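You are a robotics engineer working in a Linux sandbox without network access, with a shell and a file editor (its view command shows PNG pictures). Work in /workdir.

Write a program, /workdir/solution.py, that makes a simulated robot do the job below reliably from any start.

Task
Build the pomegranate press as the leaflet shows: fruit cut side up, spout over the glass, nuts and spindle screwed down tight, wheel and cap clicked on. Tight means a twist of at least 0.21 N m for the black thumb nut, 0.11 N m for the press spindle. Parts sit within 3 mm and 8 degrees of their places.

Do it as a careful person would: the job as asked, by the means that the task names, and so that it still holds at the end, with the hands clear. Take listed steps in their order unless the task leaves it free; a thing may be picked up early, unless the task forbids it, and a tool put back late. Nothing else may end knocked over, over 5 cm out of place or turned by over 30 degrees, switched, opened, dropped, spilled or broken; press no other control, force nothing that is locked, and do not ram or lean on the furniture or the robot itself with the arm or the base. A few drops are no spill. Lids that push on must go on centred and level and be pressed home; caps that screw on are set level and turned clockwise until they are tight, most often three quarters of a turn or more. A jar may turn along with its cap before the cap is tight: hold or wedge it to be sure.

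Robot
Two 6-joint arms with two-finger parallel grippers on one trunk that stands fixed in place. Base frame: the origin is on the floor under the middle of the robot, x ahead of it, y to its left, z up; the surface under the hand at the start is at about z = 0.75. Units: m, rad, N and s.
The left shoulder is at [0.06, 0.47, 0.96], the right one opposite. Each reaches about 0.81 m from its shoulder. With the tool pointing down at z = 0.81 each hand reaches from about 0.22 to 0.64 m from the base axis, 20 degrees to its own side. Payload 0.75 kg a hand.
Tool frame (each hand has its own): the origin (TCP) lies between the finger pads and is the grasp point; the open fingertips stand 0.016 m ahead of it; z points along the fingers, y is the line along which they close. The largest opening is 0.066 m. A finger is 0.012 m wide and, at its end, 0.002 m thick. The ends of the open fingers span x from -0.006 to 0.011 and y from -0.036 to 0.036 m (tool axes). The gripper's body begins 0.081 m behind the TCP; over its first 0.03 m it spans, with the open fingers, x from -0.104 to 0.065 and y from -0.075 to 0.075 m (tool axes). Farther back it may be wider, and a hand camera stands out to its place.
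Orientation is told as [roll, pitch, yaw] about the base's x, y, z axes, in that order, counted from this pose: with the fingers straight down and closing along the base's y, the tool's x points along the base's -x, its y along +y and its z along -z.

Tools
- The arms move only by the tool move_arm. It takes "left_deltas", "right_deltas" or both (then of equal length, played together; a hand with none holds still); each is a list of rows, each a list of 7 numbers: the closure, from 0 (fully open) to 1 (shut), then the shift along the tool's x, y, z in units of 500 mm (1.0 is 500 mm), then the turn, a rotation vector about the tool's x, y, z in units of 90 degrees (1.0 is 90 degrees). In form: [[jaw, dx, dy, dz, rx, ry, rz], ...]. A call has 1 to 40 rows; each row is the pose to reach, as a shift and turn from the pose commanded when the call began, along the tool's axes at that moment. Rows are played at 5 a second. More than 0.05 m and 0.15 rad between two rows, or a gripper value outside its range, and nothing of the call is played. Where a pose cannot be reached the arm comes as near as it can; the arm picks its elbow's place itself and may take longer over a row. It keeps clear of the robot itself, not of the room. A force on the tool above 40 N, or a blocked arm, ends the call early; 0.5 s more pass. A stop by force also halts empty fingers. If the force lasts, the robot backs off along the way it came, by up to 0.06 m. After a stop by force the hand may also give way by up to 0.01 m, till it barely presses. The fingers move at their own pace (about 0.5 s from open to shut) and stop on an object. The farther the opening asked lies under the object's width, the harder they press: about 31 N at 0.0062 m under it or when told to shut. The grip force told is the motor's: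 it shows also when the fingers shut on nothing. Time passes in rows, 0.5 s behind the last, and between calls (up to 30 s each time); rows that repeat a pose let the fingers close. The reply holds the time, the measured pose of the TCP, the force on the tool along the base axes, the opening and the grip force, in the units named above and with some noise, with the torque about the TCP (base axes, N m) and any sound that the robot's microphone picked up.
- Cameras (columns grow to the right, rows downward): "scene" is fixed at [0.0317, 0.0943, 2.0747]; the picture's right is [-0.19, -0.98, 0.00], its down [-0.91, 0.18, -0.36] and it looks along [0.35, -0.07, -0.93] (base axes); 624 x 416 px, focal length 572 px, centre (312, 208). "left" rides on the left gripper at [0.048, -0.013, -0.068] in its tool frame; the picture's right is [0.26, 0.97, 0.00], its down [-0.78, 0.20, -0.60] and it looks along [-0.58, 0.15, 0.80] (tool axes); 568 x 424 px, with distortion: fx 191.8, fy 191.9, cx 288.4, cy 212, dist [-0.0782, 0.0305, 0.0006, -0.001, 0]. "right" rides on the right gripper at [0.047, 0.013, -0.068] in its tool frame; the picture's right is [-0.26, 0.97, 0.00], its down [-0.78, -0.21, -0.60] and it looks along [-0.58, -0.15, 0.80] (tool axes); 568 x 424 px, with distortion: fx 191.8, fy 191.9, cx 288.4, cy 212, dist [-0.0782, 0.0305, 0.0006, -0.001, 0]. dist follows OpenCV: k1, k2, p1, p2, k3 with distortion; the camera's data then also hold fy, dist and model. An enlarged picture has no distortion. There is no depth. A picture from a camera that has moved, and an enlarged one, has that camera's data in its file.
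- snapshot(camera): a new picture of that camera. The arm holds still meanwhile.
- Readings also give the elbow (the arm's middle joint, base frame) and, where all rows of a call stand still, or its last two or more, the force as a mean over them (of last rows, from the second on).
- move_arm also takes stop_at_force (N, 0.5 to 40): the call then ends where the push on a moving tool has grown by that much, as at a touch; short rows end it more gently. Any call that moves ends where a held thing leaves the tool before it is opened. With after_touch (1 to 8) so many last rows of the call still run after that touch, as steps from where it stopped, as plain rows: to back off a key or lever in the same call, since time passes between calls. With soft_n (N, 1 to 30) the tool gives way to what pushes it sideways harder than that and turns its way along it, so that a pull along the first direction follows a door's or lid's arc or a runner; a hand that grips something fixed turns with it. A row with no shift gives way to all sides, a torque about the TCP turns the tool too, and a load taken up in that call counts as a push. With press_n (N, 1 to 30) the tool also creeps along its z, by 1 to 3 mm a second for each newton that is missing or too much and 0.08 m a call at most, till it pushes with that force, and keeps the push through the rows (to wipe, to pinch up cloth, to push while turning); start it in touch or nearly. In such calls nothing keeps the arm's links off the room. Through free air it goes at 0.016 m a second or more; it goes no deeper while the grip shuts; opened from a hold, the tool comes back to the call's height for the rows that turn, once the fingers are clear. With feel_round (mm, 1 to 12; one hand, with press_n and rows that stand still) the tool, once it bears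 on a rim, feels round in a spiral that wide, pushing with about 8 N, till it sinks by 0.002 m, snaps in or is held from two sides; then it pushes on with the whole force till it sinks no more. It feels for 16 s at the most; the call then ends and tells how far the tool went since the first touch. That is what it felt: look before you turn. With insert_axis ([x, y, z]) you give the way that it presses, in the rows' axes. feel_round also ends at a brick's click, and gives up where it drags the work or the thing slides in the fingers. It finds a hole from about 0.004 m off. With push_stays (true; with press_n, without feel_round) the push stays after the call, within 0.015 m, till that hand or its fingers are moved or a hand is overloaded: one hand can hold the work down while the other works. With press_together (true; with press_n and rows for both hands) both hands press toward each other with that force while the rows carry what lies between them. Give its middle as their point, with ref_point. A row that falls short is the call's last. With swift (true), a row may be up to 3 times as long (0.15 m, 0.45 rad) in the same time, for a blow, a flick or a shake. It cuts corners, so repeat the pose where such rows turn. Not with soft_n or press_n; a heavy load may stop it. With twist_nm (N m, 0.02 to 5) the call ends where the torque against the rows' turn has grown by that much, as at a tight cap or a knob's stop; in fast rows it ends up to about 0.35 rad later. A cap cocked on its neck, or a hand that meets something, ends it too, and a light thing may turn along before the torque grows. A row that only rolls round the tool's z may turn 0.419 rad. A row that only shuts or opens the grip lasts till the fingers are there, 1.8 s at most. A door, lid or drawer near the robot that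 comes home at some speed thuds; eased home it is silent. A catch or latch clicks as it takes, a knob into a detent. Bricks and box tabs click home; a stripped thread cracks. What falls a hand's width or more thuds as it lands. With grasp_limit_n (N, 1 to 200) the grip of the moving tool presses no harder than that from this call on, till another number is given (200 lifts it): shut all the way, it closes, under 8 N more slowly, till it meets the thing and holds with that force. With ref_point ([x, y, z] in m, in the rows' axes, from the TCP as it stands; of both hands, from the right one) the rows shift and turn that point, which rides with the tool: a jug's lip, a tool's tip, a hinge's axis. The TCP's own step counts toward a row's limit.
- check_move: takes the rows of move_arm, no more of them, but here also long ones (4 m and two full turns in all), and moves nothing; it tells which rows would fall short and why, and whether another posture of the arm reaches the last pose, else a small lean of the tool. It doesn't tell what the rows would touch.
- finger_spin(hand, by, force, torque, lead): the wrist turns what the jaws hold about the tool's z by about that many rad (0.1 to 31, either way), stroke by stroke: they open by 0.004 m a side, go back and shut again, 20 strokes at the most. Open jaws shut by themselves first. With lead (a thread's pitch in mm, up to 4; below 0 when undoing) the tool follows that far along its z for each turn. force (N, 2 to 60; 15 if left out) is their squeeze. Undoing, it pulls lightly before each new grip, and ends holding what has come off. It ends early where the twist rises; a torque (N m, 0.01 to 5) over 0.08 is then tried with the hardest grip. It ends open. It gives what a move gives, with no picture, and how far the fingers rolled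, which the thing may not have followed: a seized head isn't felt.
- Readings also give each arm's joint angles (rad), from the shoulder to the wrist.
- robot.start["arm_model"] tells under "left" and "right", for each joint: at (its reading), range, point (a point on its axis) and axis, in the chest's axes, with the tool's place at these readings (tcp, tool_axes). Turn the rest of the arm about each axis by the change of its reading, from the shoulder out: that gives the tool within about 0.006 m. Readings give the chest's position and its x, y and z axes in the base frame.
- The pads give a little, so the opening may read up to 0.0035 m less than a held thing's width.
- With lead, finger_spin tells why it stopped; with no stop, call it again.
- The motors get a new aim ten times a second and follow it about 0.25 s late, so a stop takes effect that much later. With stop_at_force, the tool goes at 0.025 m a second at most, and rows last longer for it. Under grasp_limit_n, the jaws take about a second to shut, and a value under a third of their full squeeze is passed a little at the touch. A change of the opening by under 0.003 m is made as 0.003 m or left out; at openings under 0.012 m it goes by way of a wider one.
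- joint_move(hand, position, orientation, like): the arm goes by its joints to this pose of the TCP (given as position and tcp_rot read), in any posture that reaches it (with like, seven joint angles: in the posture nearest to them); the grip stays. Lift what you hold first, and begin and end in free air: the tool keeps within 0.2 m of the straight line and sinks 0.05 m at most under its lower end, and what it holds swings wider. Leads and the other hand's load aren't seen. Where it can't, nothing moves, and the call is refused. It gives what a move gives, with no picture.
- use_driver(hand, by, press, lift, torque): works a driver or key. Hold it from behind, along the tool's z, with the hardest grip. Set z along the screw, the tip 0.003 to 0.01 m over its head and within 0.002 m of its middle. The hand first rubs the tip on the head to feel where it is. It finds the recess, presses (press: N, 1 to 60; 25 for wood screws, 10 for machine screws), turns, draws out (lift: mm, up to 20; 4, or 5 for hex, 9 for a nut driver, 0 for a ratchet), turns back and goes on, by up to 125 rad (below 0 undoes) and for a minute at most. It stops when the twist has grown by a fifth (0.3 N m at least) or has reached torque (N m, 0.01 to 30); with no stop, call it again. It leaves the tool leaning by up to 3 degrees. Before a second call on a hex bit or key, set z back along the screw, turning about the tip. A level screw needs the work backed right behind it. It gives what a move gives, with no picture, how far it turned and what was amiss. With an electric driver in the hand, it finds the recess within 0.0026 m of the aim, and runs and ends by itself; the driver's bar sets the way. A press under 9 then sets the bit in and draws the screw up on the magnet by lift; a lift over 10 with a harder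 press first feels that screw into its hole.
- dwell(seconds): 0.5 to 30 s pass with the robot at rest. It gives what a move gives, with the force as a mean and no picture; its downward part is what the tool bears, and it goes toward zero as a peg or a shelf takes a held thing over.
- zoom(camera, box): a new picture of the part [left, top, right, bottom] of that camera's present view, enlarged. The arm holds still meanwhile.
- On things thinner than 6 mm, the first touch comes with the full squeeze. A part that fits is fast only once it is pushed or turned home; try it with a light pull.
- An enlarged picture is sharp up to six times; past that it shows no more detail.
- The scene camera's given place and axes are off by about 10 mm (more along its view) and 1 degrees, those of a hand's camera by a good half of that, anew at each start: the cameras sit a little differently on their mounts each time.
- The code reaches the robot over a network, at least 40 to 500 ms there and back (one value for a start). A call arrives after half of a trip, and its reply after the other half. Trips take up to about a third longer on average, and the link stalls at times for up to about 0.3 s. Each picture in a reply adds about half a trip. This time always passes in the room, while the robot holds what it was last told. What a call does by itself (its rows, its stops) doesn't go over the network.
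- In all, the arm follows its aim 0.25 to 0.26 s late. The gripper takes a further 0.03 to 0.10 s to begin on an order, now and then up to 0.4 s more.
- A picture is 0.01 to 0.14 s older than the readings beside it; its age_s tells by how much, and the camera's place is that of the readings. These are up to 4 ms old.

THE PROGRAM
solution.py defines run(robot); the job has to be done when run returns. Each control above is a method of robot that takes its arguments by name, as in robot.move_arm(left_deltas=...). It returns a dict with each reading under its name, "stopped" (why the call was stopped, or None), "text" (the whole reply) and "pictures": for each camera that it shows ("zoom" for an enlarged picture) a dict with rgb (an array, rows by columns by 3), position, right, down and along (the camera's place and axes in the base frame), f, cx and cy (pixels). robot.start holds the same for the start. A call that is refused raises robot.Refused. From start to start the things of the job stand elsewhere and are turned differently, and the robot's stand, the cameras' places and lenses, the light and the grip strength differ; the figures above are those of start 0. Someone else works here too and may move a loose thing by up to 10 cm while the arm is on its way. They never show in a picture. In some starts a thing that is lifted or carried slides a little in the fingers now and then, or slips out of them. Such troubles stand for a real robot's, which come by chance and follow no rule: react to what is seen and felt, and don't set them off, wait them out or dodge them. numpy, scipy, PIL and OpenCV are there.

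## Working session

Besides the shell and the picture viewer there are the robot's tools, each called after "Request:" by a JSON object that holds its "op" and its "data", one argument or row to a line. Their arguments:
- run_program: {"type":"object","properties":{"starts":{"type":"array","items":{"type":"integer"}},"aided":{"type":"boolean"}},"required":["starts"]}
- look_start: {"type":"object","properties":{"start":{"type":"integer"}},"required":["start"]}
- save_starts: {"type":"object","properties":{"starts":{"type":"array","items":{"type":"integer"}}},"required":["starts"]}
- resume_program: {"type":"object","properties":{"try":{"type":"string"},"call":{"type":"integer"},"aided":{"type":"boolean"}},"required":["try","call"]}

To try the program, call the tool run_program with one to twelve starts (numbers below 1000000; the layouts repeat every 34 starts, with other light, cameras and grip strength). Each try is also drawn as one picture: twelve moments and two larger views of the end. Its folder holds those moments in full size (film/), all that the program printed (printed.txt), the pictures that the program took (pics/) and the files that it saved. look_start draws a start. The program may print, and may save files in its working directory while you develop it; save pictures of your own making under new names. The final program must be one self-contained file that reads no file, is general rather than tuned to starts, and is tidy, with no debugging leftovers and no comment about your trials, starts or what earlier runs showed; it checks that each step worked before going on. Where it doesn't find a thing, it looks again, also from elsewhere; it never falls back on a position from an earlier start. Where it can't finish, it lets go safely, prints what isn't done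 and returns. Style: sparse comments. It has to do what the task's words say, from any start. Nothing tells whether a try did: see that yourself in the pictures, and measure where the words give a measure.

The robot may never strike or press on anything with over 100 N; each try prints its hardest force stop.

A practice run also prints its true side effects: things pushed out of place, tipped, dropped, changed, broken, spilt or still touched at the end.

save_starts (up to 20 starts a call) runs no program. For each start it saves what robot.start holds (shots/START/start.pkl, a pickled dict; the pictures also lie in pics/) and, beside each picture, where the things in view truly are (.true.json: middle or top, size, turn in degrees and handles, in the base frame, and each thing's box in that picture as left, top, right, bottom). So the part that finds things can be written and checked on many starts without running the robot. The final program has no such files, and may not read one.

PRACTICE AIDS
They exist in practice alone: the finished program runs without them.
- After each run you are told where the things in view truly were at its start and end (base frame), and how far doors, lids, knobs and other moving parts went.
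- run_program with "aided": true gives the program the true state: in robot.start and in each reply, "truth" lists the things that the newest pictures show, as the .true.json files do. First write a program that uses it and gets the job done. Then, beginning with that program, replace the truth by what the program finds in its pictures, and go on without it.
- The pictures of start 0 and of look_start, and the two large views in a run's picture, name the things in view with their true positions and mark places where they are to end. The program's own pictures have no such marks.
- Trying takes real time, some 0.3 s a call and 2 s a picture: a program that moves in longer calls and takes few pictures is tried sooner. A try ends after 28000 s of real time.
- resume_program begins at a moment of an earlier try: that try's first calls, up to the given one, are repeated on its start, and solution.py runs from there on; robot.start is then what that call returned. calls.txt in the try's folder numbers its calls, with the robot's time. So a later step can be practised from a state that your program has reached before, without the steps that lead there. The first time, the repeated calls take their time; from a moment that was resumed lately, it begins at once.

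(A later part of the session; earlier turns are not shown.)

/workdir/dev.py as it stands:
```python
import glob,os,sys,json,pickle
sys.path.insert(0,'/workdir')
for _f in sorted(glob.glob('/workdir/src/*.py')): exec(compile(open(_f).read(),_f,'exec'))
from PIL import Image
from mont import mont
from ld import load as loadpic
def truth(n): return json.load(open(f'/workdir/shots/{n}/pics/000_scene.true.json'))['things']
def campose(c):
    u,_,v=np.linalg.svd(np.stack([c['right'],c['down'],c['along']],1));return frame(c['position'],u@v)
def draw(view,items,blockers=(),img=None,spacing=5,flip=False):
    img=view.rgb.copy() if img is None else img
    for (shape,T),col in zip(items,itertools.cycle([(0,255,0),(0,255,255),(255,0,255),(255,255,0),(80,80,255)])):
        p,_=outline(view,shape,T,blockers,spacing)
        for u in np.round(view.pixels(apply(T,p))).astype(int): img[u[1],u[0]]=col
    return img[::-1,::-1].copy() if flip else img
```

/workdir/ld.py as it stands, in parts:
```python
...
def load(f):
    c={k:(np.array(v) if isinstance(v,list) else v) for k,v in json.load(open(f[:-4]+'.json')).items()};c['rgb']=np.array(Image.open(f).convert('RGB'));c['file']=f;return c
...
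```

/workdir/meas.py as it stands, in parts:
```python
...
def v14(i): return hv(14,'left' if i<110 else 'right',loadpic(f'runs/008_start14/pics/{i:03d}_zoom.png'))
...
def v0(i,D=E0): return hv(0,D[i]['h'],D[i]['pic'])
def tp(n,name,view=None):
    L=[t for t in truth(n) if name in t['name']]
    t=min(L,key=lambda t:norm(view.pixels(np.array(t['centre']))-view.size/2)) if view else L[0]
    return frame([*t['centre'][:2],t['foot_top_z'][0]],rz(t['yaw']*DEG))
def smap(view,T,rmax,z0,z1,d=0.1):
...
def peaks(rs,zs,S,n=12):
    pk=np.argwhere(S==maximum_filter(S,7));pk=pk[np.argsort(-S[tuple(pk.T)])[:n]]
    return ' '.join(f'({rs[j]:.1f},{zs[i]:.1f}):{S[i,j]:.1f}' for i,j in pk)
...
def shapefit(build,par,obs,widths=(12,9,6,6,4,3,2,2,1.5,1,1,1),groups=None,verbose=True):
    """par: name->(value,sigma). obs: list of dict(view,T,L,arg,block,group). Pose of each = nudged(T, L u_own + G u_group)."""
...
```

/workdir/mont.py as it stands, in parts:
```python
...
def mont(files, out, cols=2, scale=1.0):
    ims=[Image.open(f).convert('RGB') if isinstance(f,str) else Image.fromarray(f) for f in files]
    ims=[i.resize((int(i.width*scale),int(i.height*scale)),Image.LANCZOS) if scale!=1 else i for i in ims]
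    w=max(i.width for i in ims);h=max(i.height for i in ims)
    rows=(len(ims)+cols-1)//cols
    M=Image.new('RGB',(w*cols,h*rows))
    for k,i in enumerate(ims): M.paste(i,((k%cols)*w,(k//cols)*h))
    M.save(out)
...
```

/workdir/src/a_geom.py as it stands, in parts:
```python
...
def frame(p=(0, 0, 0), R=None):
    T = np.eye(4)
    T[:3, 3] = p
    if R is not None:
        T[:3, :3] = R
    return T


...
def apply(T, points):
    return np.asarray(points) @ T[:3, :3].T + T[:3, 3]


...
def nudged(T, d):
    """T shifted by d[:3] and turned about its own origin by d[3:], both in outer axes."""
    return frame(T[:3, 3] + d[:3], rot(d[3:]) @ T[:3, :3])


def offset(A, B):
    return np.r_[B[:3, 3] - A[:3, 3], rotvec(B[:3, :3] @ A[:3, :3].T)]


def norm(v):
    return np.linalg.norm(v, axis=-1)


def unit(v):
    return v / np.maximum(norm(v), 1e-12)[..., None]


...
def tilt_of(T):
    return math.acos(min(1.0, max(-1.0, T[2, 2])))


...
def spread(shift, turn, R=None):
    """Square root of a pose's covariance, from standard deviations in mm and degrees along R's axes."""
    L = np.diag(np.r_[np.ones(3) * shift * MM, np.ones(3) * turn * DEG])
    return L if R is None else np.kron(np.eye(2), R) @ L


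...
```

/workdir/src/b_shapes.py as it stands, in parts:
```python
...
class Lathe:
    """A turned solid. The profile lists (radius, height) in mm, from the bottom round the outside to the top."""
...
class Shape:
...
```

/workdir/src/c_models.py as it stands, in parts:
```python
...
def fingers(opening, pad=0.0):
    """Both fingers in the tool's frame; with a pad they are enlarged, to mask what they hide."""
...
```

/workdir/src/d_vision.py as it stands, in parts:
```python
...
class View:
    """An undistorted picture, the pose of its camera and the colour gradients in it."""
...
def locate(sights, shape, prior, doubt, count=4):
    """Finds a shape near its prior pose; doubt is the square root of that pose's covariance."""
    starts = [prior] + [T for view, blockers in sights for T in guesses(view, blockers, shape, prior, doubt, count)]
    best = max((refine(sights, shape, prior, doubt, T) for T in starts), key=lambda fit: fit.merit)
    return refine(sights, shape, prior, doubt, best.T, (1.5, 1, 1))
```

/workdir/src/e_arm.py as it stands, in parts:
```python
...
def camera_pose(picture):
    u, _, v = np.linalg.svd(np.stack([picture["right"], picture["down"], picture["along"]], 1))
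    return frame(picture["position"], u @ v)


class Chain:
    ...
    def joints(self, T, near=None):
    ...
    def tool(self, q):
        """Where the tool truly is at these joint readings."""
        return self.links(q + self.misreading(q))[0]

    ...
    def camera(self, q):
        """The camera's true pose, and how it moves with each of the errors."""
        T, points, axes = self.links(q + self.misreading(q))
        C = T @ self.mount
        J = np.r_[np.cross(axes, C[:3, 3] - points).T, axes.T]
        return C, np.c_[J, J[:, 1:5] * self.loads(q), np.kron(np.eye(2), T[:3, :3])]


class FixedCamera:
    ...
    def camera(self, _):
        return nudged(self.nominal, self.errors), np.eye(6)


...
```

```bash
cd /workdir; cat >> meas.py <<'E'
CH={n:pickle.load(open(f'/workdir/cal1_{n}.pkl','rb'))[0] for n in (0,7,14)}
def hq(n,h,c): a=CH[n][h];return a.joints(camera_pose(c)@inv(a.nominal_mount))
def hv(n,h,c):
    a=CH[n][h];q=hq(n,h,c);v=View(c,a.camera(q)[0]);v.block=[(fingers(0.066,1.5),a.tool(q))];v.n=n;return v
def lathe_fit(name,prof,views,poses,faint=(),rough=(),fixed={},clear=False,extra=None,par0={},widths=(5,4,3,3,2,2,1.5,1.5,1,1),G=None,show=True,sig=0.7):
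    """prof: list of (r,z); entries may be numbers (fixed) or (name,value)."""
    par=dict(par0)
    for v in prof:
        for e in v:
            if isinstance(e,str) and '=' in e: k,x=e.split('=');par[k]=(float(x),sig)
    def val(e,p): return e if not isinstance(e,str) else eval(e.split('=')[0],{},p)
    def build(p,_=0): return Shape(Lathe([(val(a,p),val(b,p)) for a,b in prof],faint=faint,rough=rough),*(extra(p) if extra else ()),clear=clear)
    sh=build({k:v[0] for k,v in par.items()});obs=[];Gs={}
    G=spread([3,3,1.0],[0.1,0.1,0.01]) if G is None else G
    for v,T in zip(views,poses):
        f=locate([(v,v.block)],sh,T,G);obs.append(dict(view=v,T=f.T,L=spread(0.25,0.08),group=v.n,block=v.block,T0=T))
    for n in {o['group'] for o in obs}:
        O=[o for o in obs if o['group']==n];d=np.mean([offset(o['T0'],o['T']) for o in O],0);Gs[n]=G
        for o in O:
            o['T']=nudged(o['T0'],d)
    print(name,end=' ');cur=shapefit(build,par,obs,groups=Gs,widths=(10,7)+tuple(widths))
    print('    off',*[offset(o['T0'],o['fit'])[:3]*1e3 for o in obs])
    return cur,[draw(o['view'],[(build(cur),o['fit'])],o['block'],flip=True,spacing=6) for o in obs],obs
def section(obs,rmax,z0,z1,cur=None):
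    S=0
    for o in obs: rs,zs,s=smap(o['view'],o['fit'],rmax,z0,z1);S=S+s/len(obs)
    print('    peaks',peaks(rs,zs,S,16))
E
cat > t.py <<'E'
from meas import *
def vs(k,a,b=None):
    V=[v14(i) for i in a];P=[tp(14,k,v) for v in V]
    if b: V.append(v0(b));P.append(tp(0,k,V[-1]))
    return V,P
ims=[]
def go(k,prof,a,b,r,z,**kw):
    cur,im,obs=lathe_fit(k,prof,*vs(k,a,b),**kw);ims.append(im[0]);section(obs,r,-1,z)
go('glass',[(0,0),('rb=18.9',0),('rt=19.8','h=41.7'),('ri=18.0','h'),('rf=16.7','zf=8.2'),(0,'zf')],(9,15),14,23,44,clear=True)
go('pomeg',[(0,0),('r0=16',0),('r1=21','4.2'),('r2=25.8','10.7'),('r3=27.8','19'),('r=28','h=26'),(0,'h')],(21,27),16,30,29,faint=(1,2,3,4))
go('basket',[('ri=30',0),('r=33',0),('r','h=49.5'),('ri','h')],(45,51),20,36,53)
go('plate',[(0,0),('r=28',0),('r','h=5'),('r-c=1','h+c'),('k=9','h+c'),('k','t=29'),('k-c','t+c'),(0,'t+c')],(57,63),22,31,33,par0={'c':(1,0.3)}) if 0 else None
go('plate',[(0,0),('r=28.3',0),('r','h=5'),('r2=27.3','h2=6'),('k=9','h2'),('k','t=29'),('k2=8','t2=30'),(0,'t2')],(57,63),22,31,33)
go('disc',[('ri=5',0),('r=29',0),('r','h=9'),('ri','h')],(70,77),None,31,12)
go('nut',[(4,0),('rb=9',0),('rb','zb=5.7'),('r=16','zb'),('r','h=15.5'),('r2=15.6','h2=16'),('ri=4.3','h2')],(125,131),34,18,19)
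mont(ims,'v/a.png',3,0.9)
E
time python3 t.py
```

```text
glass score 0.71 min 0.68 rb=19.99±0.04 rt=19.85±0.04 h=41.22±0.10 ri=18.23±0.04 rf=16.97±0.04 zf=7.20±0.06
    off [ 2.5  -0.12  0.44] [ 2.8  -0.01  0.56] [ 0.66 -2.05  1.07]
    peaks (17.0,7.2):3.0 (19.8,41.2):2.8 (18.2,41.2):2.4 (19.0,41.9):1.8 (20.0,-0.0):1.5 (20.6,39.8):1.3 (17.9,42.4):1.3 (19.2,40.6):1.3 (17.5,40.5):1.1 (18.2,39.8):0.9 (19.0,-0.6):0.9 (20.1,4.3):0.8 (22.9,39.2):0.7 (20.3,11.0):0.7 (19.5,4.8):0.7 (22.6,38.5):0.6
pomeg score 0.95 min 0.92 r0=16.00±0.70 r1=21.12±0.20 r2=25.87±0.14 r3=28.26±0.08 r=28.23±0.06 h=26.19±0.21
    off [ 1.75  0.08 -0.51] [ 2.01  0.29 -0.39] [-0.15 -2.13  0.69]
    peaks (28.2,26.2):5.3 (26.0,10.9):1.0 (2.1,18.1):0.9 (21.2,4.2):0.9 (22.1,5.3):0.8 (24.5,28.7):0.7 (28.1,17.0):0.7 (24.5,22.2):0.7 (1.4,18.8):0.7 (19.6,2.4):0.7 (1.0,14.3):0.7 (28.3,18.3):0.7 (28.3,18.7):0.7 (28.4,19.8):0.7 (23.5,20.9):0.6 (27.6,13.2):0.6
basket score 0.73 min 0.71 ri=30.44±0.06 r=33.93±0.07 h=49.02±0.11
    off [ 2.86  0.22 -1.57] [ 3.27  0.45 -1.35] [ 1.47 -1.82  0.41]
    peaks (30.4,48.9):5.2 (30.9,49.6):4.0 (33.9,49.0):3.4 (33.4,49.6):3.4 (31.7,50.5):1.9 (34.0,46.8):1.8 (32.7,51.3):1.7 (32.5,48.6):1.4 (30.4,-0.1):1.2 (33.8,43.0):1.0 (32.9,44.7):1.0 (29.3,3.6):0.8 (33.4,40.3):0.6 (35.8,39.4):0.6 (34.0,0.2):0.5 (28.4,5.3):0.5
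plate score 0.63 min 0.54 r=28.15±0.06 h=4.89±0.09 r2=28.17±0.06 h2=4.87±0.09 k=8.91±0.03 t=27.82±0.11 k2=8.06±0.04 t2=28.94±0.11
    off [ 3.38  0.29 -1.06] [ 3.29  0.79 -0.24] [-1.63 -3.35  3.7 ]
    peaks (28.2,4.9):2.9 (29.0,3.7):2.8 (9.0,28.0):2.4 (8.0,28.9):2.0 (30.1,0.2):1.4 (29.2,-1.0):1.2 (27.9,-0.3):0.9 (9.0,4.8):0.6 (8.9,6.0):0.5 (28.9,13.1):0.4 (22.3,18.1):0.4 (22.6,17.5):0.4 (21.7,19.0):0.4 (26.9,3.1):0.3 (26.6,2.7):0.3 (21.0,20.6):0.3
disc score 0.94 min 0.93 ri=4.96±0.03 r=29.08±0.06 h=8.02±0.05
    off [ 2.32  0.36 -0.25] [ 2.71  0.71 -0.44]
    peaks (4.9,8.0):5.8 (29.1,8.0):5.3 (29.1,-0.0):1.6 (29.4,4.1):1.2 (3.9,3.5):1.2 (3.8,3.9):1.1 (29.3,2.0):1.1 (4.8,0.6):1.0 (4.3,4.6):1.0 (24.9,10.8):0.9 (2.8,6.4):0.8 (11.9,8.8):0.7 (1.7,10.0):0.7 (28.3,1.9):0.7 (9.2,8.8):0.7 (3.2,2.0):0.7
nut score 0.83 min 0.79 rb=9.00±0.70 zb=5.60±0.35 r=16.02±0.03 h=15.69±0.35 r2=16.02±0.03 h2=15.69±0.35 ri=4.33±0.02
    off [ 3.09 -0.66 -0.71] [ 3.32 -0.7  -0.94] [-4.18 -3.06 -1.61]
    peaks (4.3,15.7):3.8 (16.0,15.7):3.7 (4.9,16.3):2.0 (15.9,5.4):0.9 (16.3,11.6):0.5 (16.2,9.5):0.4 (14.8,0.2):0.4 (15.9,7.7):0.4 (15.5,-0.1):0.4 (10.7,10.8):0.3 (14.7,-0.9):0.3 (15.5,2.7):0.3 (10.2,10.4):0.3 (16.3,8.4):0.3 (15.4,1.8):0.3 (13.7,-1.0):0.3
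real	0m30.901s
user	0m30.702s
sys	0m0.207s
```

View /workdir/v/a.png

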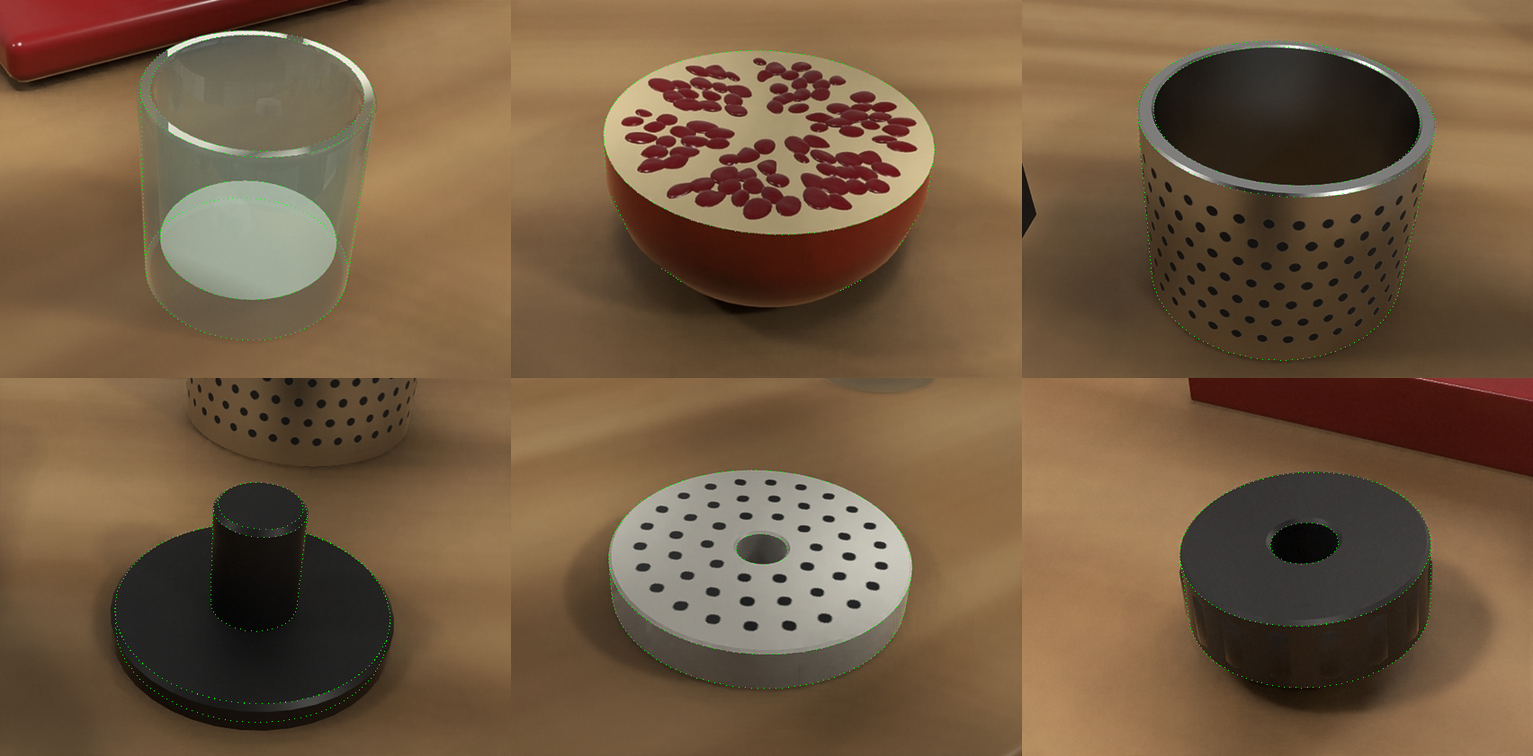

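```bash
cd /workdir; cat > t.py <<'E'
from meas import *
def vs(k,a,b=None):
    V=[v14(i) for i in a];P=[tp(14,k,v) for v in V]
    if b: V.append(v0(b));P.append(tp(0,k,V[-1]))
    return V,P
ims=[]
def go(k,prof,VP,r,z,z0=-1,**kw):
    cur,im,obs=lathe_fit(k,prof,*VP,**kw);ims.append(im[0]);section(obs,r,z0,z)
go('strainer',[(0,0),(16,0),(16,10),(24,10),('r=24.3','h=21.5'),('r2=23.7','h2=22.1'),('r3=21.7','h2'),('r4=21.2','h'),('r5=16.2','h5=15.3'),(15.5,3),(0,3)],vs('strainer',(113,119),32),26,25,faint=(1,2,3,9),rough=(1,))
V,P=vs('pan',(33,39),18);P=[T@frame((0,0.017,0)) for T in P]
go('pan',[(0,0),('r=46',0),('r','h=19.5'),('ri=43','h'),('ri','f=3'),(0,'f')],(V,P),49,23)
go('washer',[(5,0),('r=12',0.4),('r','h=3.5'),('r2=11.5','h2=4'),('ri=5.1','h2'),('ri2=4.6','h')],vs('washer',(147,)),14,7)
go('column',[(5,0),('r=9.5',0),('r','h=139'),('r2=8.7','h2=140'),('ri=5','h2')],([v0(44)],[tp(0,'column',v0(44))]),12,143,z0=132)
for i in (9,11,13): print([(t['name'],t['centre'],t['size']) for t in D0[i]['truth'] if 'wheel' in t['name'] or 'cap' in t['name']] if D0[i]['truth'] else None)
mont(ims,'v/a.png',2,1.1)
E
time python3 t.py; grep -o '"name": "[a-z ]*"' -h shots/*/pics/*.true.json | sort | uniq -c; grep -h -o '{"name": "[a-z ]*\(cap\|wheel\)"[^}]*}' shots/*/pics/*.true.json | head
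```

```text
strainer score 0.80 min 0.74 r=24.04±0.05 h=21.58±0.36 r2=24.04±0.05 h2=21.58±0.36 r3=22.03±0.04 r4=22.03±0.04 r5=16.25±0.04 h5=14.91±0.36
    off [ 3.74 -1.05 -1.02] [ 3.88 -1.13 -0.81] [-2.47 -3.34 -0.48]
    peaks (16.2,14.9):3.2 (16.7,15.6):3.1 (22.1,21.6):3.0 (24.0,21.6):2.9 (21.4,21.1):2.9 (24.6,21.0):2.6 (15.6,12.7):2.5 (16.2,13.1):2.2 (15.6,13.7):2.1 (17.2,14.0):1.9 (22.6,20.1):1.7 (13.1,0.1):1.7 (17.2,12.3):1.6 (23.1,19.6):1.5 (24.6,14.9):1.5 (24.2,15.7):1.3
pan score 0.61 min 0.56 r=46.03±0.09 h=16.63±0.10 ri=43.52±0.09 f=1.11±0.13
    off [ 3.28 -0.37  0.58] [2.92 0.13 0.77] [ 0.69 -3.54  2.57]
    peaks (46.1,16.4):3.3 (45.8,17.3):3.1 (43.6,16.4):3.0 (43.7,17.3):2.6 (45.4,15.2):2.5 (2.9,3.8):1.3 (2.2,7.4):1.2 (42.9,21.4):1.2 (4.2,6.0):1.2 (46.3,11.3):1.0 (1.2,1.2):0.9 (1.3,3.5):0.9 (2.8,-0.0):0.7 (46.6,0.9):0.7 (45.8,-0.4):0.7 (3.6,-0.6):0.7
washer score 0.83 min 0.83 r=12.00±0.08 h=3.38±0.05 r2=11.53±0.08 h2=3.97±0.05 ri=5.05±0.04 ri2=4.60±0.05
    off [ 3.24 -0.47 -0.32]
    peaks (11.5,4.0):6.2 (5.1,4.0):6.0 (2.0,4.0):4.4 (3.0,3.0):4.3 (12.0,3.4):3.9 (4.5,3.4):3.8 (12.0,0.4):1.5 (8.2,6.9):1.5 (2.9,4.9):1.3 (1.0,6.8):1.3 (7.8,0.2):1.2 (8.6,0.8):1.1 (3.6,5.5):1.1 (8.4,-0.4):1.1 (7.1,-0.6):1.0 (9.1,0.2):1.0
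column score 0.75 min 0.75 r=9.47±0.10 h=139.15±0.49 r2=9.10±0.10 h2=139.87±0.49 ri=5.00±0.07
    off [-4.35 -4.84 -0.15]
    peaks (4.3,139.1):4.8 (9.6,139.2):3.9 (9.0,139.9):3.5 (5.1,139.9):3.1 (6.9,141.9):1.8 (6.5,137.1):1.2 (11.0,142.1):1.2 (7.2,137.8):1.1 (7.9,137.2):1.1 (7.3,136.4):1.0 (2.1,132.5):0.8 (9.6,134.2):0.5 (1.0,133.7):0.5 (2.0,142.9):0.4 (9.6,135.3):0.4 (11.0,133.0):0.3
[]
[]
[]
     60 "name": "black press plate"
    120 "name": "black thumb nut"
    120 "name": "brass washer"
     60 "name": "perforated press basket"
     60 "name": "pomegranate half"
    120 "name": "press column"
     60 "name": "press spindle"
     60 "name": "red crossbar"
     60 "name": "red press base"
     60 "name": "small juice glass"
     60 "name": "small steel strainer"
     60 "name": "steel juice pan"
     60 "name": "white drain disc"
real	0m11.510s
user	0m11.450s
sys	0m0.211s
```

View /workdir/v/a.png

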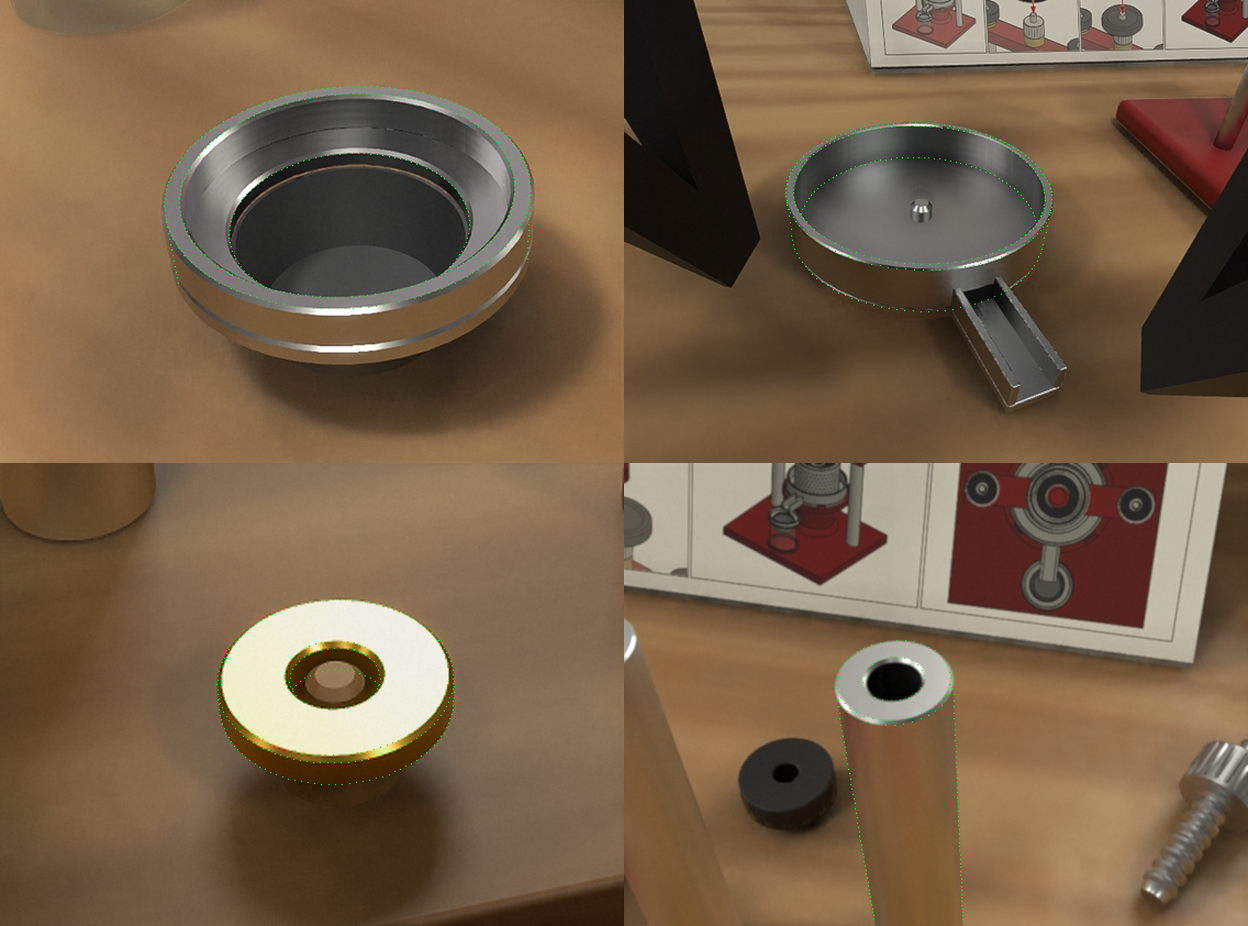

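```bash
cd /workdir; cat >> meas.py <<'E'
def hit(v,px,z):
    d=v.ray(np.array(px,float));return v.eye+d*(z-v.eye[2])/d[2]
def vs(k,a,b=None):
    V=[v14(i) for i in a];P=[tp(14,k,v) for v in V]
    if b: V.append(v0(b));P.append(tp(0,k,V[-1]))
    return V,P
def gen_fit(name,build,par,views,poses,G=None,widths=(7,5,4,3,3,2,2,1.5,1.5,1,1)):
    sh=build({k:v[0] for k,v in par.items()},0);obs=[];G=spread([3,3,1.0],[0.1,0.1,1]) if G is None else G
    for v,T in zip(views,poses): obs.append(dict(view=v,T=locate([(v,v.block)],sh,T,G).T,L=spread(0.3,0.1),group=v.n,block=v.block,T0=T))
    for n in {o['group'] for o in obs}:
        O=[o for o in obs if o['group']==n];d=np.median([offset(o['T0'],o['T']) for o in O],0)
        for o in O: o['T']=nudged(o['T0'],d)
    print(name,end=' ');cur=shapefit(build,par,obs,groups={o['group']:G for o in obs},widths=widths)
    print('    off',*[offset(o['T0'],o['fit'])[[0,1,2,5]]*1e3 for o in obs])
    return cur,[draw(o['view'],[(build(cur,0),o['fit'])],o['block'],flip=True,spacing=5) for o in obs],obs
E
cat > t.py <<'E'
from meas import *
ims=[]
def go(k,prof,VP,r,z,z0=-1,**kw):
    cur,im,obs=lathe_fit(k,prof,*VP,**kw);ims.append(im[0]);section(obs,r,z0,z);return obs
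V=[v0(9,D0),v0(11,D0),v0(36)];p=hit(V[1],V[1].size-np.array([1167-908,1180-1008])/0.8,0.775);print(p)
go('wheel',[(0,0),(9,0),(9,8),('r=27','zb=8'),('r','h=15'),('r2=24','h2=17'),('r3=22','h2'),('r4=20','h4=15'),('rs=4.3','h4'),('rs','hs=22'),('rs2=3.5','hs2=23'),(0,'hs2')],(V,[frame([*p[:2],0.75])]*3),31,27,sig=2)
V=[v0(13,D0),v0(24)];p=hit(V[0],V[0].size-np.array([718-454,755-672])/0.8,0.766);print(p)
go('cap',[(0,0),('r=10',0),('r','h=12'),('r2=7','h2=16'),(0,'h2')],(V,[frame([*p[:2],0.75])]*2),13,20,sig=2)
def bar(p,_): return Shape(box((-p['L'],p['L']),(-p['w'],p['w']),(0,p['h'])),*[Lathe([(0,p['h']-0.01),(p['rh'],p['h']-0.01),(p['rh'],p['h']),(0,p['h'])],(x,0,0),faint=(1,)) for x in (-p['xh'],p['xh'])],
   Lathe([(p['ri'],p['h']),(p['r'],p['h']),(p['r'],p['t']-0.6),(p['r']-0.6,p['t']),(p['ri']+0.6,p['t']),(p['ri'],p['t']-0.6)],faint=(0,)))
cur,im,obs=gen_fit('bar',bar,dict(L=(88,1),w=(14,1),h=(14,1),rh=(4.6,1),xh=(72,1),ri=(5.6,1),r=(11.5,1),t=(26,1)),*vs('crossbar',(136,142,153),38));ims+=im[1:3]
def pan(p,_): return Shape(Lathe([(0,0),(p['r'],0),(p['r'],p['h']-.6),(p['r']-.5,p['h']),(p['ri']+.5,p['h']),(p['ri'],p['h']-.6),(p['ri'],p['f']),(p['rp'],p['f']),(p['rp'],p['hp']),(p['rq'],p['hq']),(0,p['hq'])]),
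   *[box((s*p['w0'],s*p['w1']),(-p['L'],-45.5),(p['z1'],p['z2'])) for s in (-1,1)],box((-p['w1'],p['w1']),(-p['L'],-45.5),(p['z0'],p['z1'])))
V,P=vs('pan',(33,39),18);P=[T@frame((0,0.017,0)) for T in P]
cur,im,obs=gen_fit('pan',pan,dict(r=(46,.3),h=(19.8,1),ri=(43.4,.5),f=(3.5,1),rp=(4.2,1),hp=(8.5,1),rq=(2.3,1),hq=(10,1),w0=(6,1),w1=(8,1),L=(80,1),z0=(4,1),z1=(6,1),z2=(13,1)),V,P);ims+=im[:2]
mont(ims,'v/a.png',3,1)
E
time python3 t.py
```

```text
[ 0.31 -0.28  0.78]
wheel score 0.48 min 0.46 r=27.11±0.05 zb=10.89±0.64 h=15.33±0.64 r2=23.15±0.05 h2=18.03±0.64 r3=23.13±0.05 r4=21.06±0.04 h4=13.36±0.64 rs=5.01±0.03 hs=19.22±0.64 rs2=4.02±0.05 hs2=20.45±0.64
    off [-0.83 -2.04 -0.74] [-1.28 -1.08 -0.72] [-1.3  -0.97 -0.66]
    peaks (5.3,19.3):3.5 (27.1,15.3):2.5 (3.9,20.5):2.3 (28.9,13.9):2.3 (23.1,15.4):1.9 (21.0,13.4):1.7 (23.2,18.0):1.3 (21.7,19.1):1.2 (27.8,16.2):1.1 (5.0,13.3):1.0 (24.5,17.3):1.0 (3.2,17.6):0.8 (1.4,16.2):0.8 (22.3,10.2):0.8 (21.3,16.6):0.7 (25.6,13.6):0.7
[0.34 0.03 0.77]
cap score 0.39 min 0.07 r=10.28±0.03 h=12.98±0.08 r2=7.38±0.03 h2=15.97±0.07
    off [ 1.95  5.85 -1.65] [ 2.2   6.03 -0.93]
    peaks (7.3,16.0):2.1 (10.4,12.9):1.3 (10.4,2.6):0.8 (9.7,1.5):0.7 (11.5,11.6):0.7 (5.1,14.0):0.7 (3.9,5.7):0.6 (12.9,10.5):0.6 (3.2,6.3):0.6 (8.1,10.6):0.6 (5.2,4.8):0.5 (12.2,4.7):0.5 (7.9,-1.0):0.5 (8.1,-0.1):0.4 (10.3,10.2):0.4 (5.5,6.5):0.4
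bar score 0.78 min 0.76 L=88.09±0.27 w=13.84±0.05 h=13.57±0.07 rh=4.59±0.08 xh=72.17±0.23 ri=6.47±0.03 r=13.04±0.05 t=25.95±0.11
    off [ 3.27 -0.25 -0.26 -9.24] [  3.02  -0.05  -0.39 -11.02] [  2.96   0.44  -0.74 -10.46] [-4.94 -4.21 -1.09 -2.01]
pan score 0.61 min 0.58 r=46.00±0.10 h=20.09±0.17 ri=43.12±0.09 f=4.34±0.21 rp=4.13±0.11 hp=8.69±0.30 rq=2.36±0.16 hq=10.16±0.28 w0=5.61±0.06 w1=7.85±0.06 L=80.03±0.18 z0=3.17±0.27 z1=4.75±0.24 z2=12.05±0.23
    off [ 2.82 -0.27 -2.07 -4.08] [ 2.88  0.08 -1.8  -3.18] [ 0.37 -3.49 -0.07 -8.12]
real	0m7.827s
user	0m9.133s
sys	0m0.120s
```

View /workdir/v/a.png

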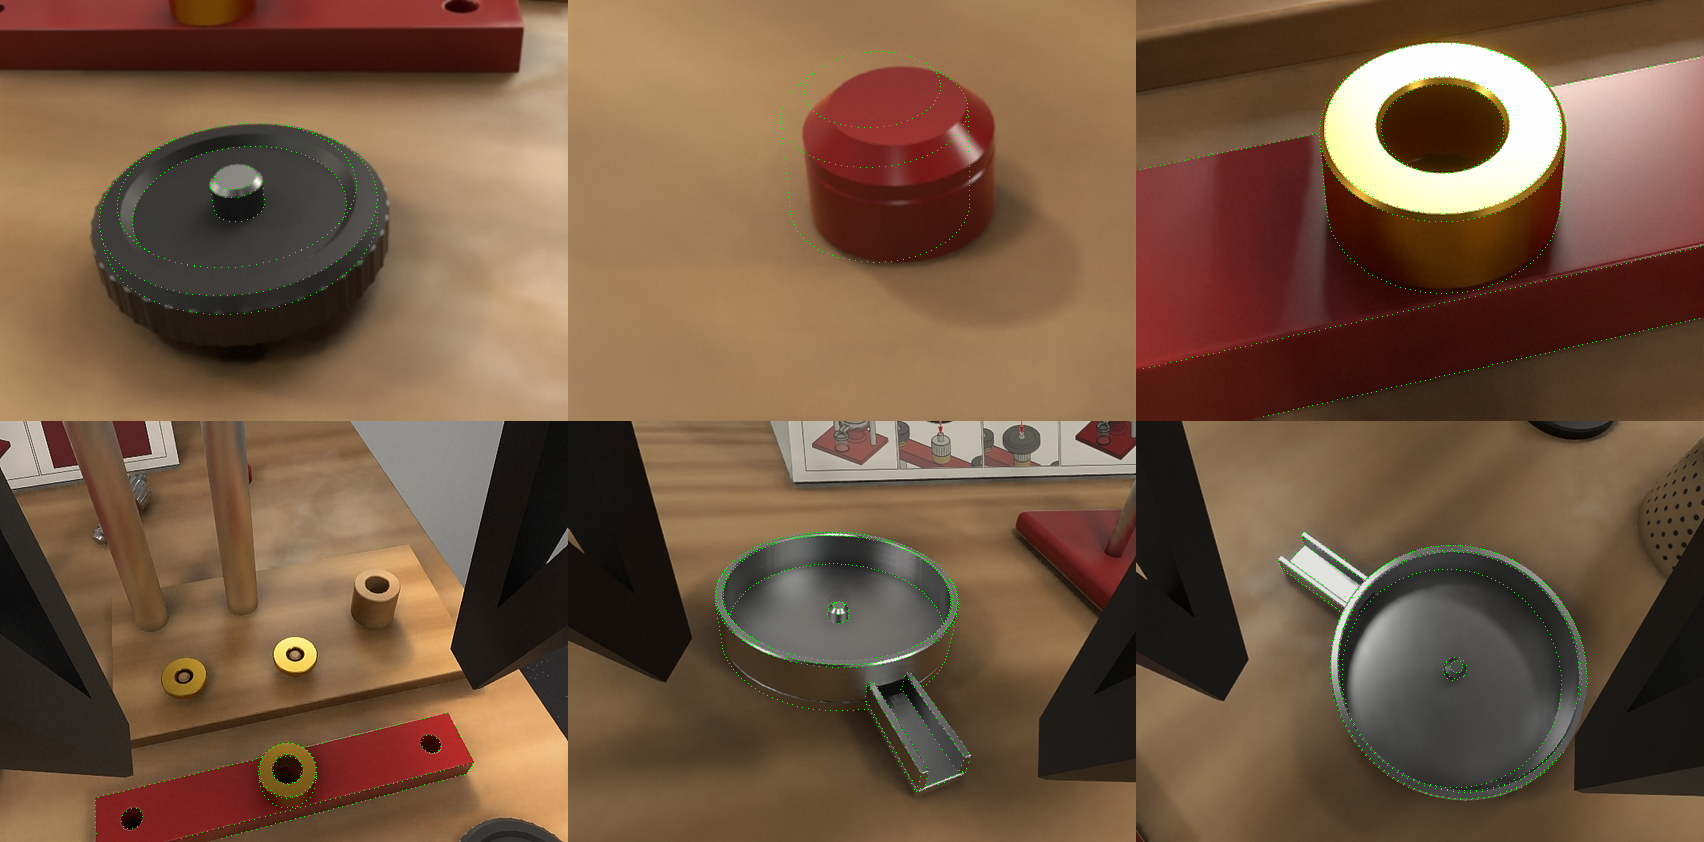

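```bash
cd /workdir; cat > t.py <<'E'
from meas import *
ims=[]
def go(k,prof,VP,r,z,z0=-1,**kw):
    cur,im,obs=lathe_fit(k,prof,*VP,**kw);ims.append(im[0]);section(obs,r,z0,z);return obs
def L(prof,**k): return lambda p,_: Shape(Lathe([tuple(e if not isinstance(e,str) else eval(e,{},p) for e in v) for v in prof],**k))
V=[v0(9,D0),v0(11,D0),v0(36)];p=hit(V[1],V[1].size-np.array([1167-908,1180-1008])/0.8,0.775)
cur,im,obs=gen_fit('wheel',L([(0,0),(9,0),(9,'zb'),('r','zb'),('r','h'),('r2','h2'),('r3','h2'),('r4','h4'),('rs','h4'),('rs','hs'),('rs2',20),(0,20)],faint=(1,2)),
  dict(r=(29,.5),zb=(5,1),h=(13.4,.5),r2=(27.1,.5),h2=(15,.5),r3=(23.1,.5),r4=(21,.5),h4=(13,.5),rs=(5.1,.5),hs=(18.8,.5),rs2=(3.9,.5)),V,[frame([*p[:2],0.75])]*3,widths=(4,3,2,2,1.5,1,1));ims.append(im[0])
V=[v0(13,D0),v0(24)];P=[frame([*hit(V[0],V[0].size-np.array([718-454,755-672])/0.8,0.766)[:2],0.75])]*2
for v in V: print(offset(P[0],locate([(v,())],L([(0,0),(10,0),(10,13),(7,16),(0,16)])({},0),P[0],spread([5,5,1],.1)).T)*1e3)
cur,im,obs=gen_fit('cap',L([(0,0),('r',0),('r','h'),('r2','h2'),(0,'h2')]),dict(r=(10,.5),h=(13,1),r2=(7,.5),h2=(16,1)),V[:1],P,widths=(12,9,7,4,3,2,2,1.5,1,1),G=spread([3,3,.3],.1));ims.append(im[0]);section(obs,12,-1,18)
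v=v0(42);a=hit(v,v.size-np.array([1038-908,942-672])/0.8,0.754);b=hit(v,v.size-np.array([1165-908,728-672])/0.8,0.767);print(norm(b-a),a,b)
z=unit(b-a);x=unit(np.cross(UP,z));T=frame(a,np.c_[x,np.cross(z,x),z])
cur,im,obs=gen_fit('spindle',L([(0,0),('r0',0),('r','z0'),('r','z1'),('R','z1'),('R','z2'),('rs','z2'),('rs',64),('rs-1',65),(0,65)]),dict(r0=(4,1),r=(5.5,1),z0=(3,1),z1=(42,1),R=(13,.3),z2=(58,1),rs=(4,1)),[v],[T],G=spread(2,3),widths=(12,9,7,4,3,2,2,1.5,1,1));ims.append(im[0]);print(tilt_of(obs[0]['fit'])/DEG,obs[0]['fit'][:3,3])
def rack(p,_):
    return Shape(box((p['x0'],p['x1']),(p['y0'],p['y1']),(0,p['h'])),
      Lathe([(p['ri'],p['h']),(p['r'],p['h']),(p['r'],p['t']-.6),(p['r']-.6,p['t']),(p['ri'],p['t'])],(p['hx'],p['hy'],0)),
      *[Lathe([(0,10),(9.5,10),(9.5,150),(0,150)],(x,p['cy'],0)) for x in (p['c0'],p['c1'])],
      *[Lathe([(4.55,18.5),(12,18.5),(12,21.4),(11.5,22),(5.1,22),(4.55,21.4)],(x,0,0)) for x in (0,p['w1'])])
V=[v14(i) for i in (153,158,136)]+[v0(40)]
def rp(n):
    W=sorted([t for t in truth(n) if 'washer' in t['name']],key=lambda t:-t['centre'][1]);T=frame([*W[0]['centre'][:2],0.75],rz(W[0]['yaw']*DEG))
    print([apply(inv(T),t['centre'])*1e3 for t in truth(n) if 'washer' in t['name'] or 'column' in t['name']]);return T
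T14=nudged(rp(14),np.array([3.2,0,0,0,0,-10])*MM);T0=nudged(rp(0),np.array([-4.6,-4.5,0,0,0,0])*MM)
for n in range(1,20,4): rp(n)
v=V[0]
for px,z in (((378,160),0.787),((111,182),0.76),((411,125),0.76),((483,255),0.76),((130,315),0.76)): print(apply(inv(T14),hit(v,v.size-np.array(px),z))*1e3)
pickle.dump((T14,T0),open('tmp.pkl','wb'))
mont(ims,'v/a.png',3,0.9)
E
time python3 t.py
```

```text
wheel score 0.67 min 0.64 r=29.16±0.06 zb=4.85±0.10 h=12.77±0.08 r2=27.13±0.06 h2=14.92±0.07 r3=23.07±0.05 r4=21.06±0.05 h4=12.95±0.08 rs=5.01±0.03 hs=18.79±0.10 rs2=4.04±0.06
    off [-0.86 -2.06 -0.27 -0.04] [-1.29 -1.11 -0.27 -0.04] [-1.31 -0.95 -0.27 -0.05]
[-1.22 -1.22  1.1   1.05 -0.95 -0.  ]
[-0.77  8.61  2.42 -0.56 -1.17  0.  ]
cap score 0.74 min 0.74 r=10.21±0.04 h=10.97±0.06 r2=7.32±0.04 h2=13.98±0.07
    off [ 1.    1.11  0.87 -0.  ]
    peaks (7.3,14.0):3.2 (10.3,11.0):2.5 (10.9,11.5):1.6 (10.2,0.1):1.5 (1.8,1.7):1.0 (7.6,8.8):0.8 (10.3,8.4):0.8 (3.9,6.0):0.8 (10.4,9.3):0.8 (6.0,7.6):0.7 (11.0,9.8):0.7 (8.7,7.1):0.7 (8.5,9.5):0.7 (11.2,9.3):0.7 (3.0,5.3):0.6 (1.3,4.0):0.6
0.06276805477894966 [ 0.59 -0.27  0.75] [ 0.64 -0.3   0.77]
spindle score 0.36 min 0.36 r0=2.71±0.22 r=5.38±0.05 z0=1.62±0.14 z1=41.69±0.29 R=13.22±0.09 z2=57.40±0.40 rs=3.65±0.61
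    off [ -2.78   2.68  -1.7  -28.32]
79.34230854664861 [ 0.58 -0.27  0.75]
[array([-15.84,  52.48,  80.  ]), array([-0., -0., 20.]), array([39.16, 53.4 , 80.  ]), array([60.03,  0.1 , 20.  ])]
[array([-15.07,  53.27,  80.  ]), array([ 0.,  0., 20.]), array([39.94, 53.31, 80.  ]), array([60.01, -0.05, 20.  ])]
[array([-15.75,  53.83,  80.  ]), array([ 0.,  0., 20.]), array([39.47, 53.64, 80.  ]), array([60.12,  1.24, 20.  ])]
[array([-15.2 ,  52.87,  80.  ]), array([ 0.,  0., 20.]), array([40.58, 53.32, 80.  ]), array([59.91,  0.52, 20.  ])]
[array([-15.17,  52.56,  80.  ]), array([-0.,  0., 20.]), array([39.86, 52.64, 80.  ]), array([60.03, -0.1 , 20.  ])]
[array([-14.84,  52.51,  80.  ]), array([ 0.,  0., 20.]), array([40.16, 53.43, 80.  ]), array([60.03,  0.1 , 20.  ])]
[array([-15.19,  52.87,  80.  ]), array([ 0.,  0., 20.]), array([39.92, 53.36, 80.  ]), array([60.21,  0.52, 20.  ])]
[114.21  28.99  37.  ]
[-41.12  72.7   10.  ]
[158.84  79.6   10.  ]
[157.91 -28.02  10.  ]
[-31.55 -22.37  10.  ]
real	0m2.162s
user	0m2.239s
sys	0m0.105s
```

View /workdir/v/a.png

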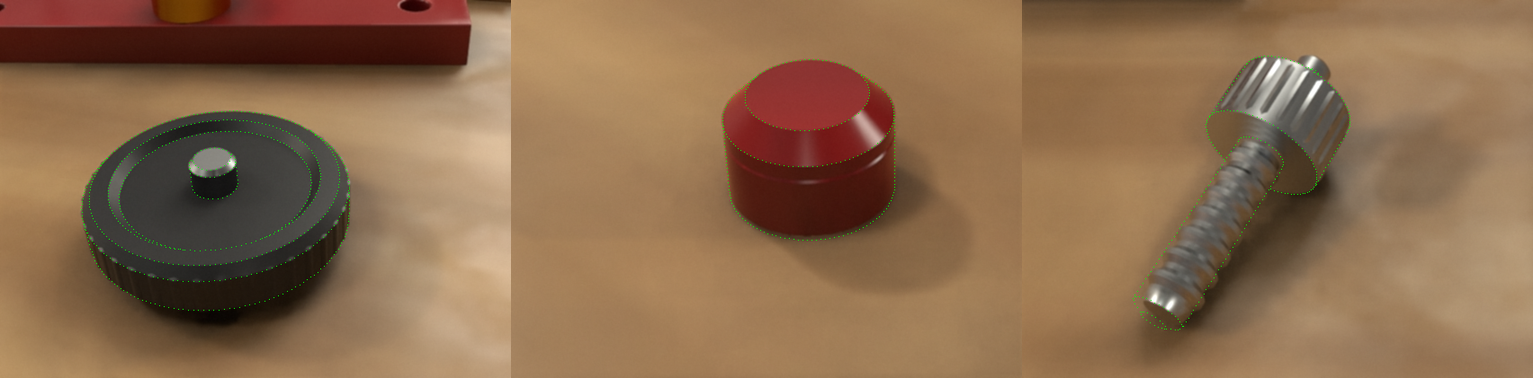

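```bash
cd /workdir; cat > t.py <<'E'
from meas import *
T14,T0=pickle.load(open('tmp.pkl','rb'))
def rack(p,_):
    return Shape(box((p['x0'],p['x1']),(p['y0'],p['y1']),(0,p['h'])),
      Lathe([(p['ri'],p['h']),(p['r'],p['h']),(p['r'],p['t']-.6),(p['r']-.6,p['t']),(p['ri'],p['t'])],(p['hx'],p['hy'],0),faint=(0,)),
      *[Lathe([(0,10),(9.5,10),(9.5,149.3),(8.9,150),(5.1,150),(4.4,149.3),(0,149.3)],(x,p['cy'],0)) for x in (p['c0'],p['c1'])],
      *[Lathe([(4.55,18.5),(12,18.5),(12,21.4),(11.5,22),(5.1,22),(4.55,21.4)],(x,0,0)) for x in (0,p['w1'])])
V=[v14(i) for i in (153,158,136,147)]+[v0(40),v0(44),v0(38)]
cur,im,obs=gen_fit('rack',rack,dict(x0=(-36,3),x1=(158,3),y0=(-26,3),y1=(77,3),h=(10,1),ri=(6.5,1),r=(12,1),t=(37,2),hx=(114,2),hy=(29,2),cy=(53,1),c0=(-15,1),c1=(40,1),w1=(60,.3)),V,[T14]*4+[T0]*3,G=spread(1,[.1,.1,.5]),widths=(12,9,7,5,4,3,3,2,2,1.5,1.5,1,1))
mont([im[0],im[1],im[4]],'v/a.png',3,0.9)
E
time python3 t.py
```

```text
rack score 0.64 min 0.48 x0=-39.52±0.18 x1=159.72±0.21 y0=-23.73±0.07 y1=79.76±0.23 h=9.55±0.08 ri=7.69±0.09 r=13.04±0.03 t=37.08±0.11 hx=115.38±0.14 hy=28.72±0.16 cy=53.55±0.11 c0=-14.96±0.11 c1=40.15±0.09 w1=60.13±0.09
    off [-0.55  0.14 -0.27 13.96] [-0.06  0.1   0.07 14.6 ] [-0.34 -0.54 -0.07 13.55] [-0.33 -0.29 -0.03 13.03] [ 0.39 -0.53 -0.5  -6.52] [ 0.39  0.1  -0.39 -4.8 ] [ 0.32 -0.55 -1.13 -4.61]
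real	0m4.080s
user	0m6.748s
sys	0m0.114s
```

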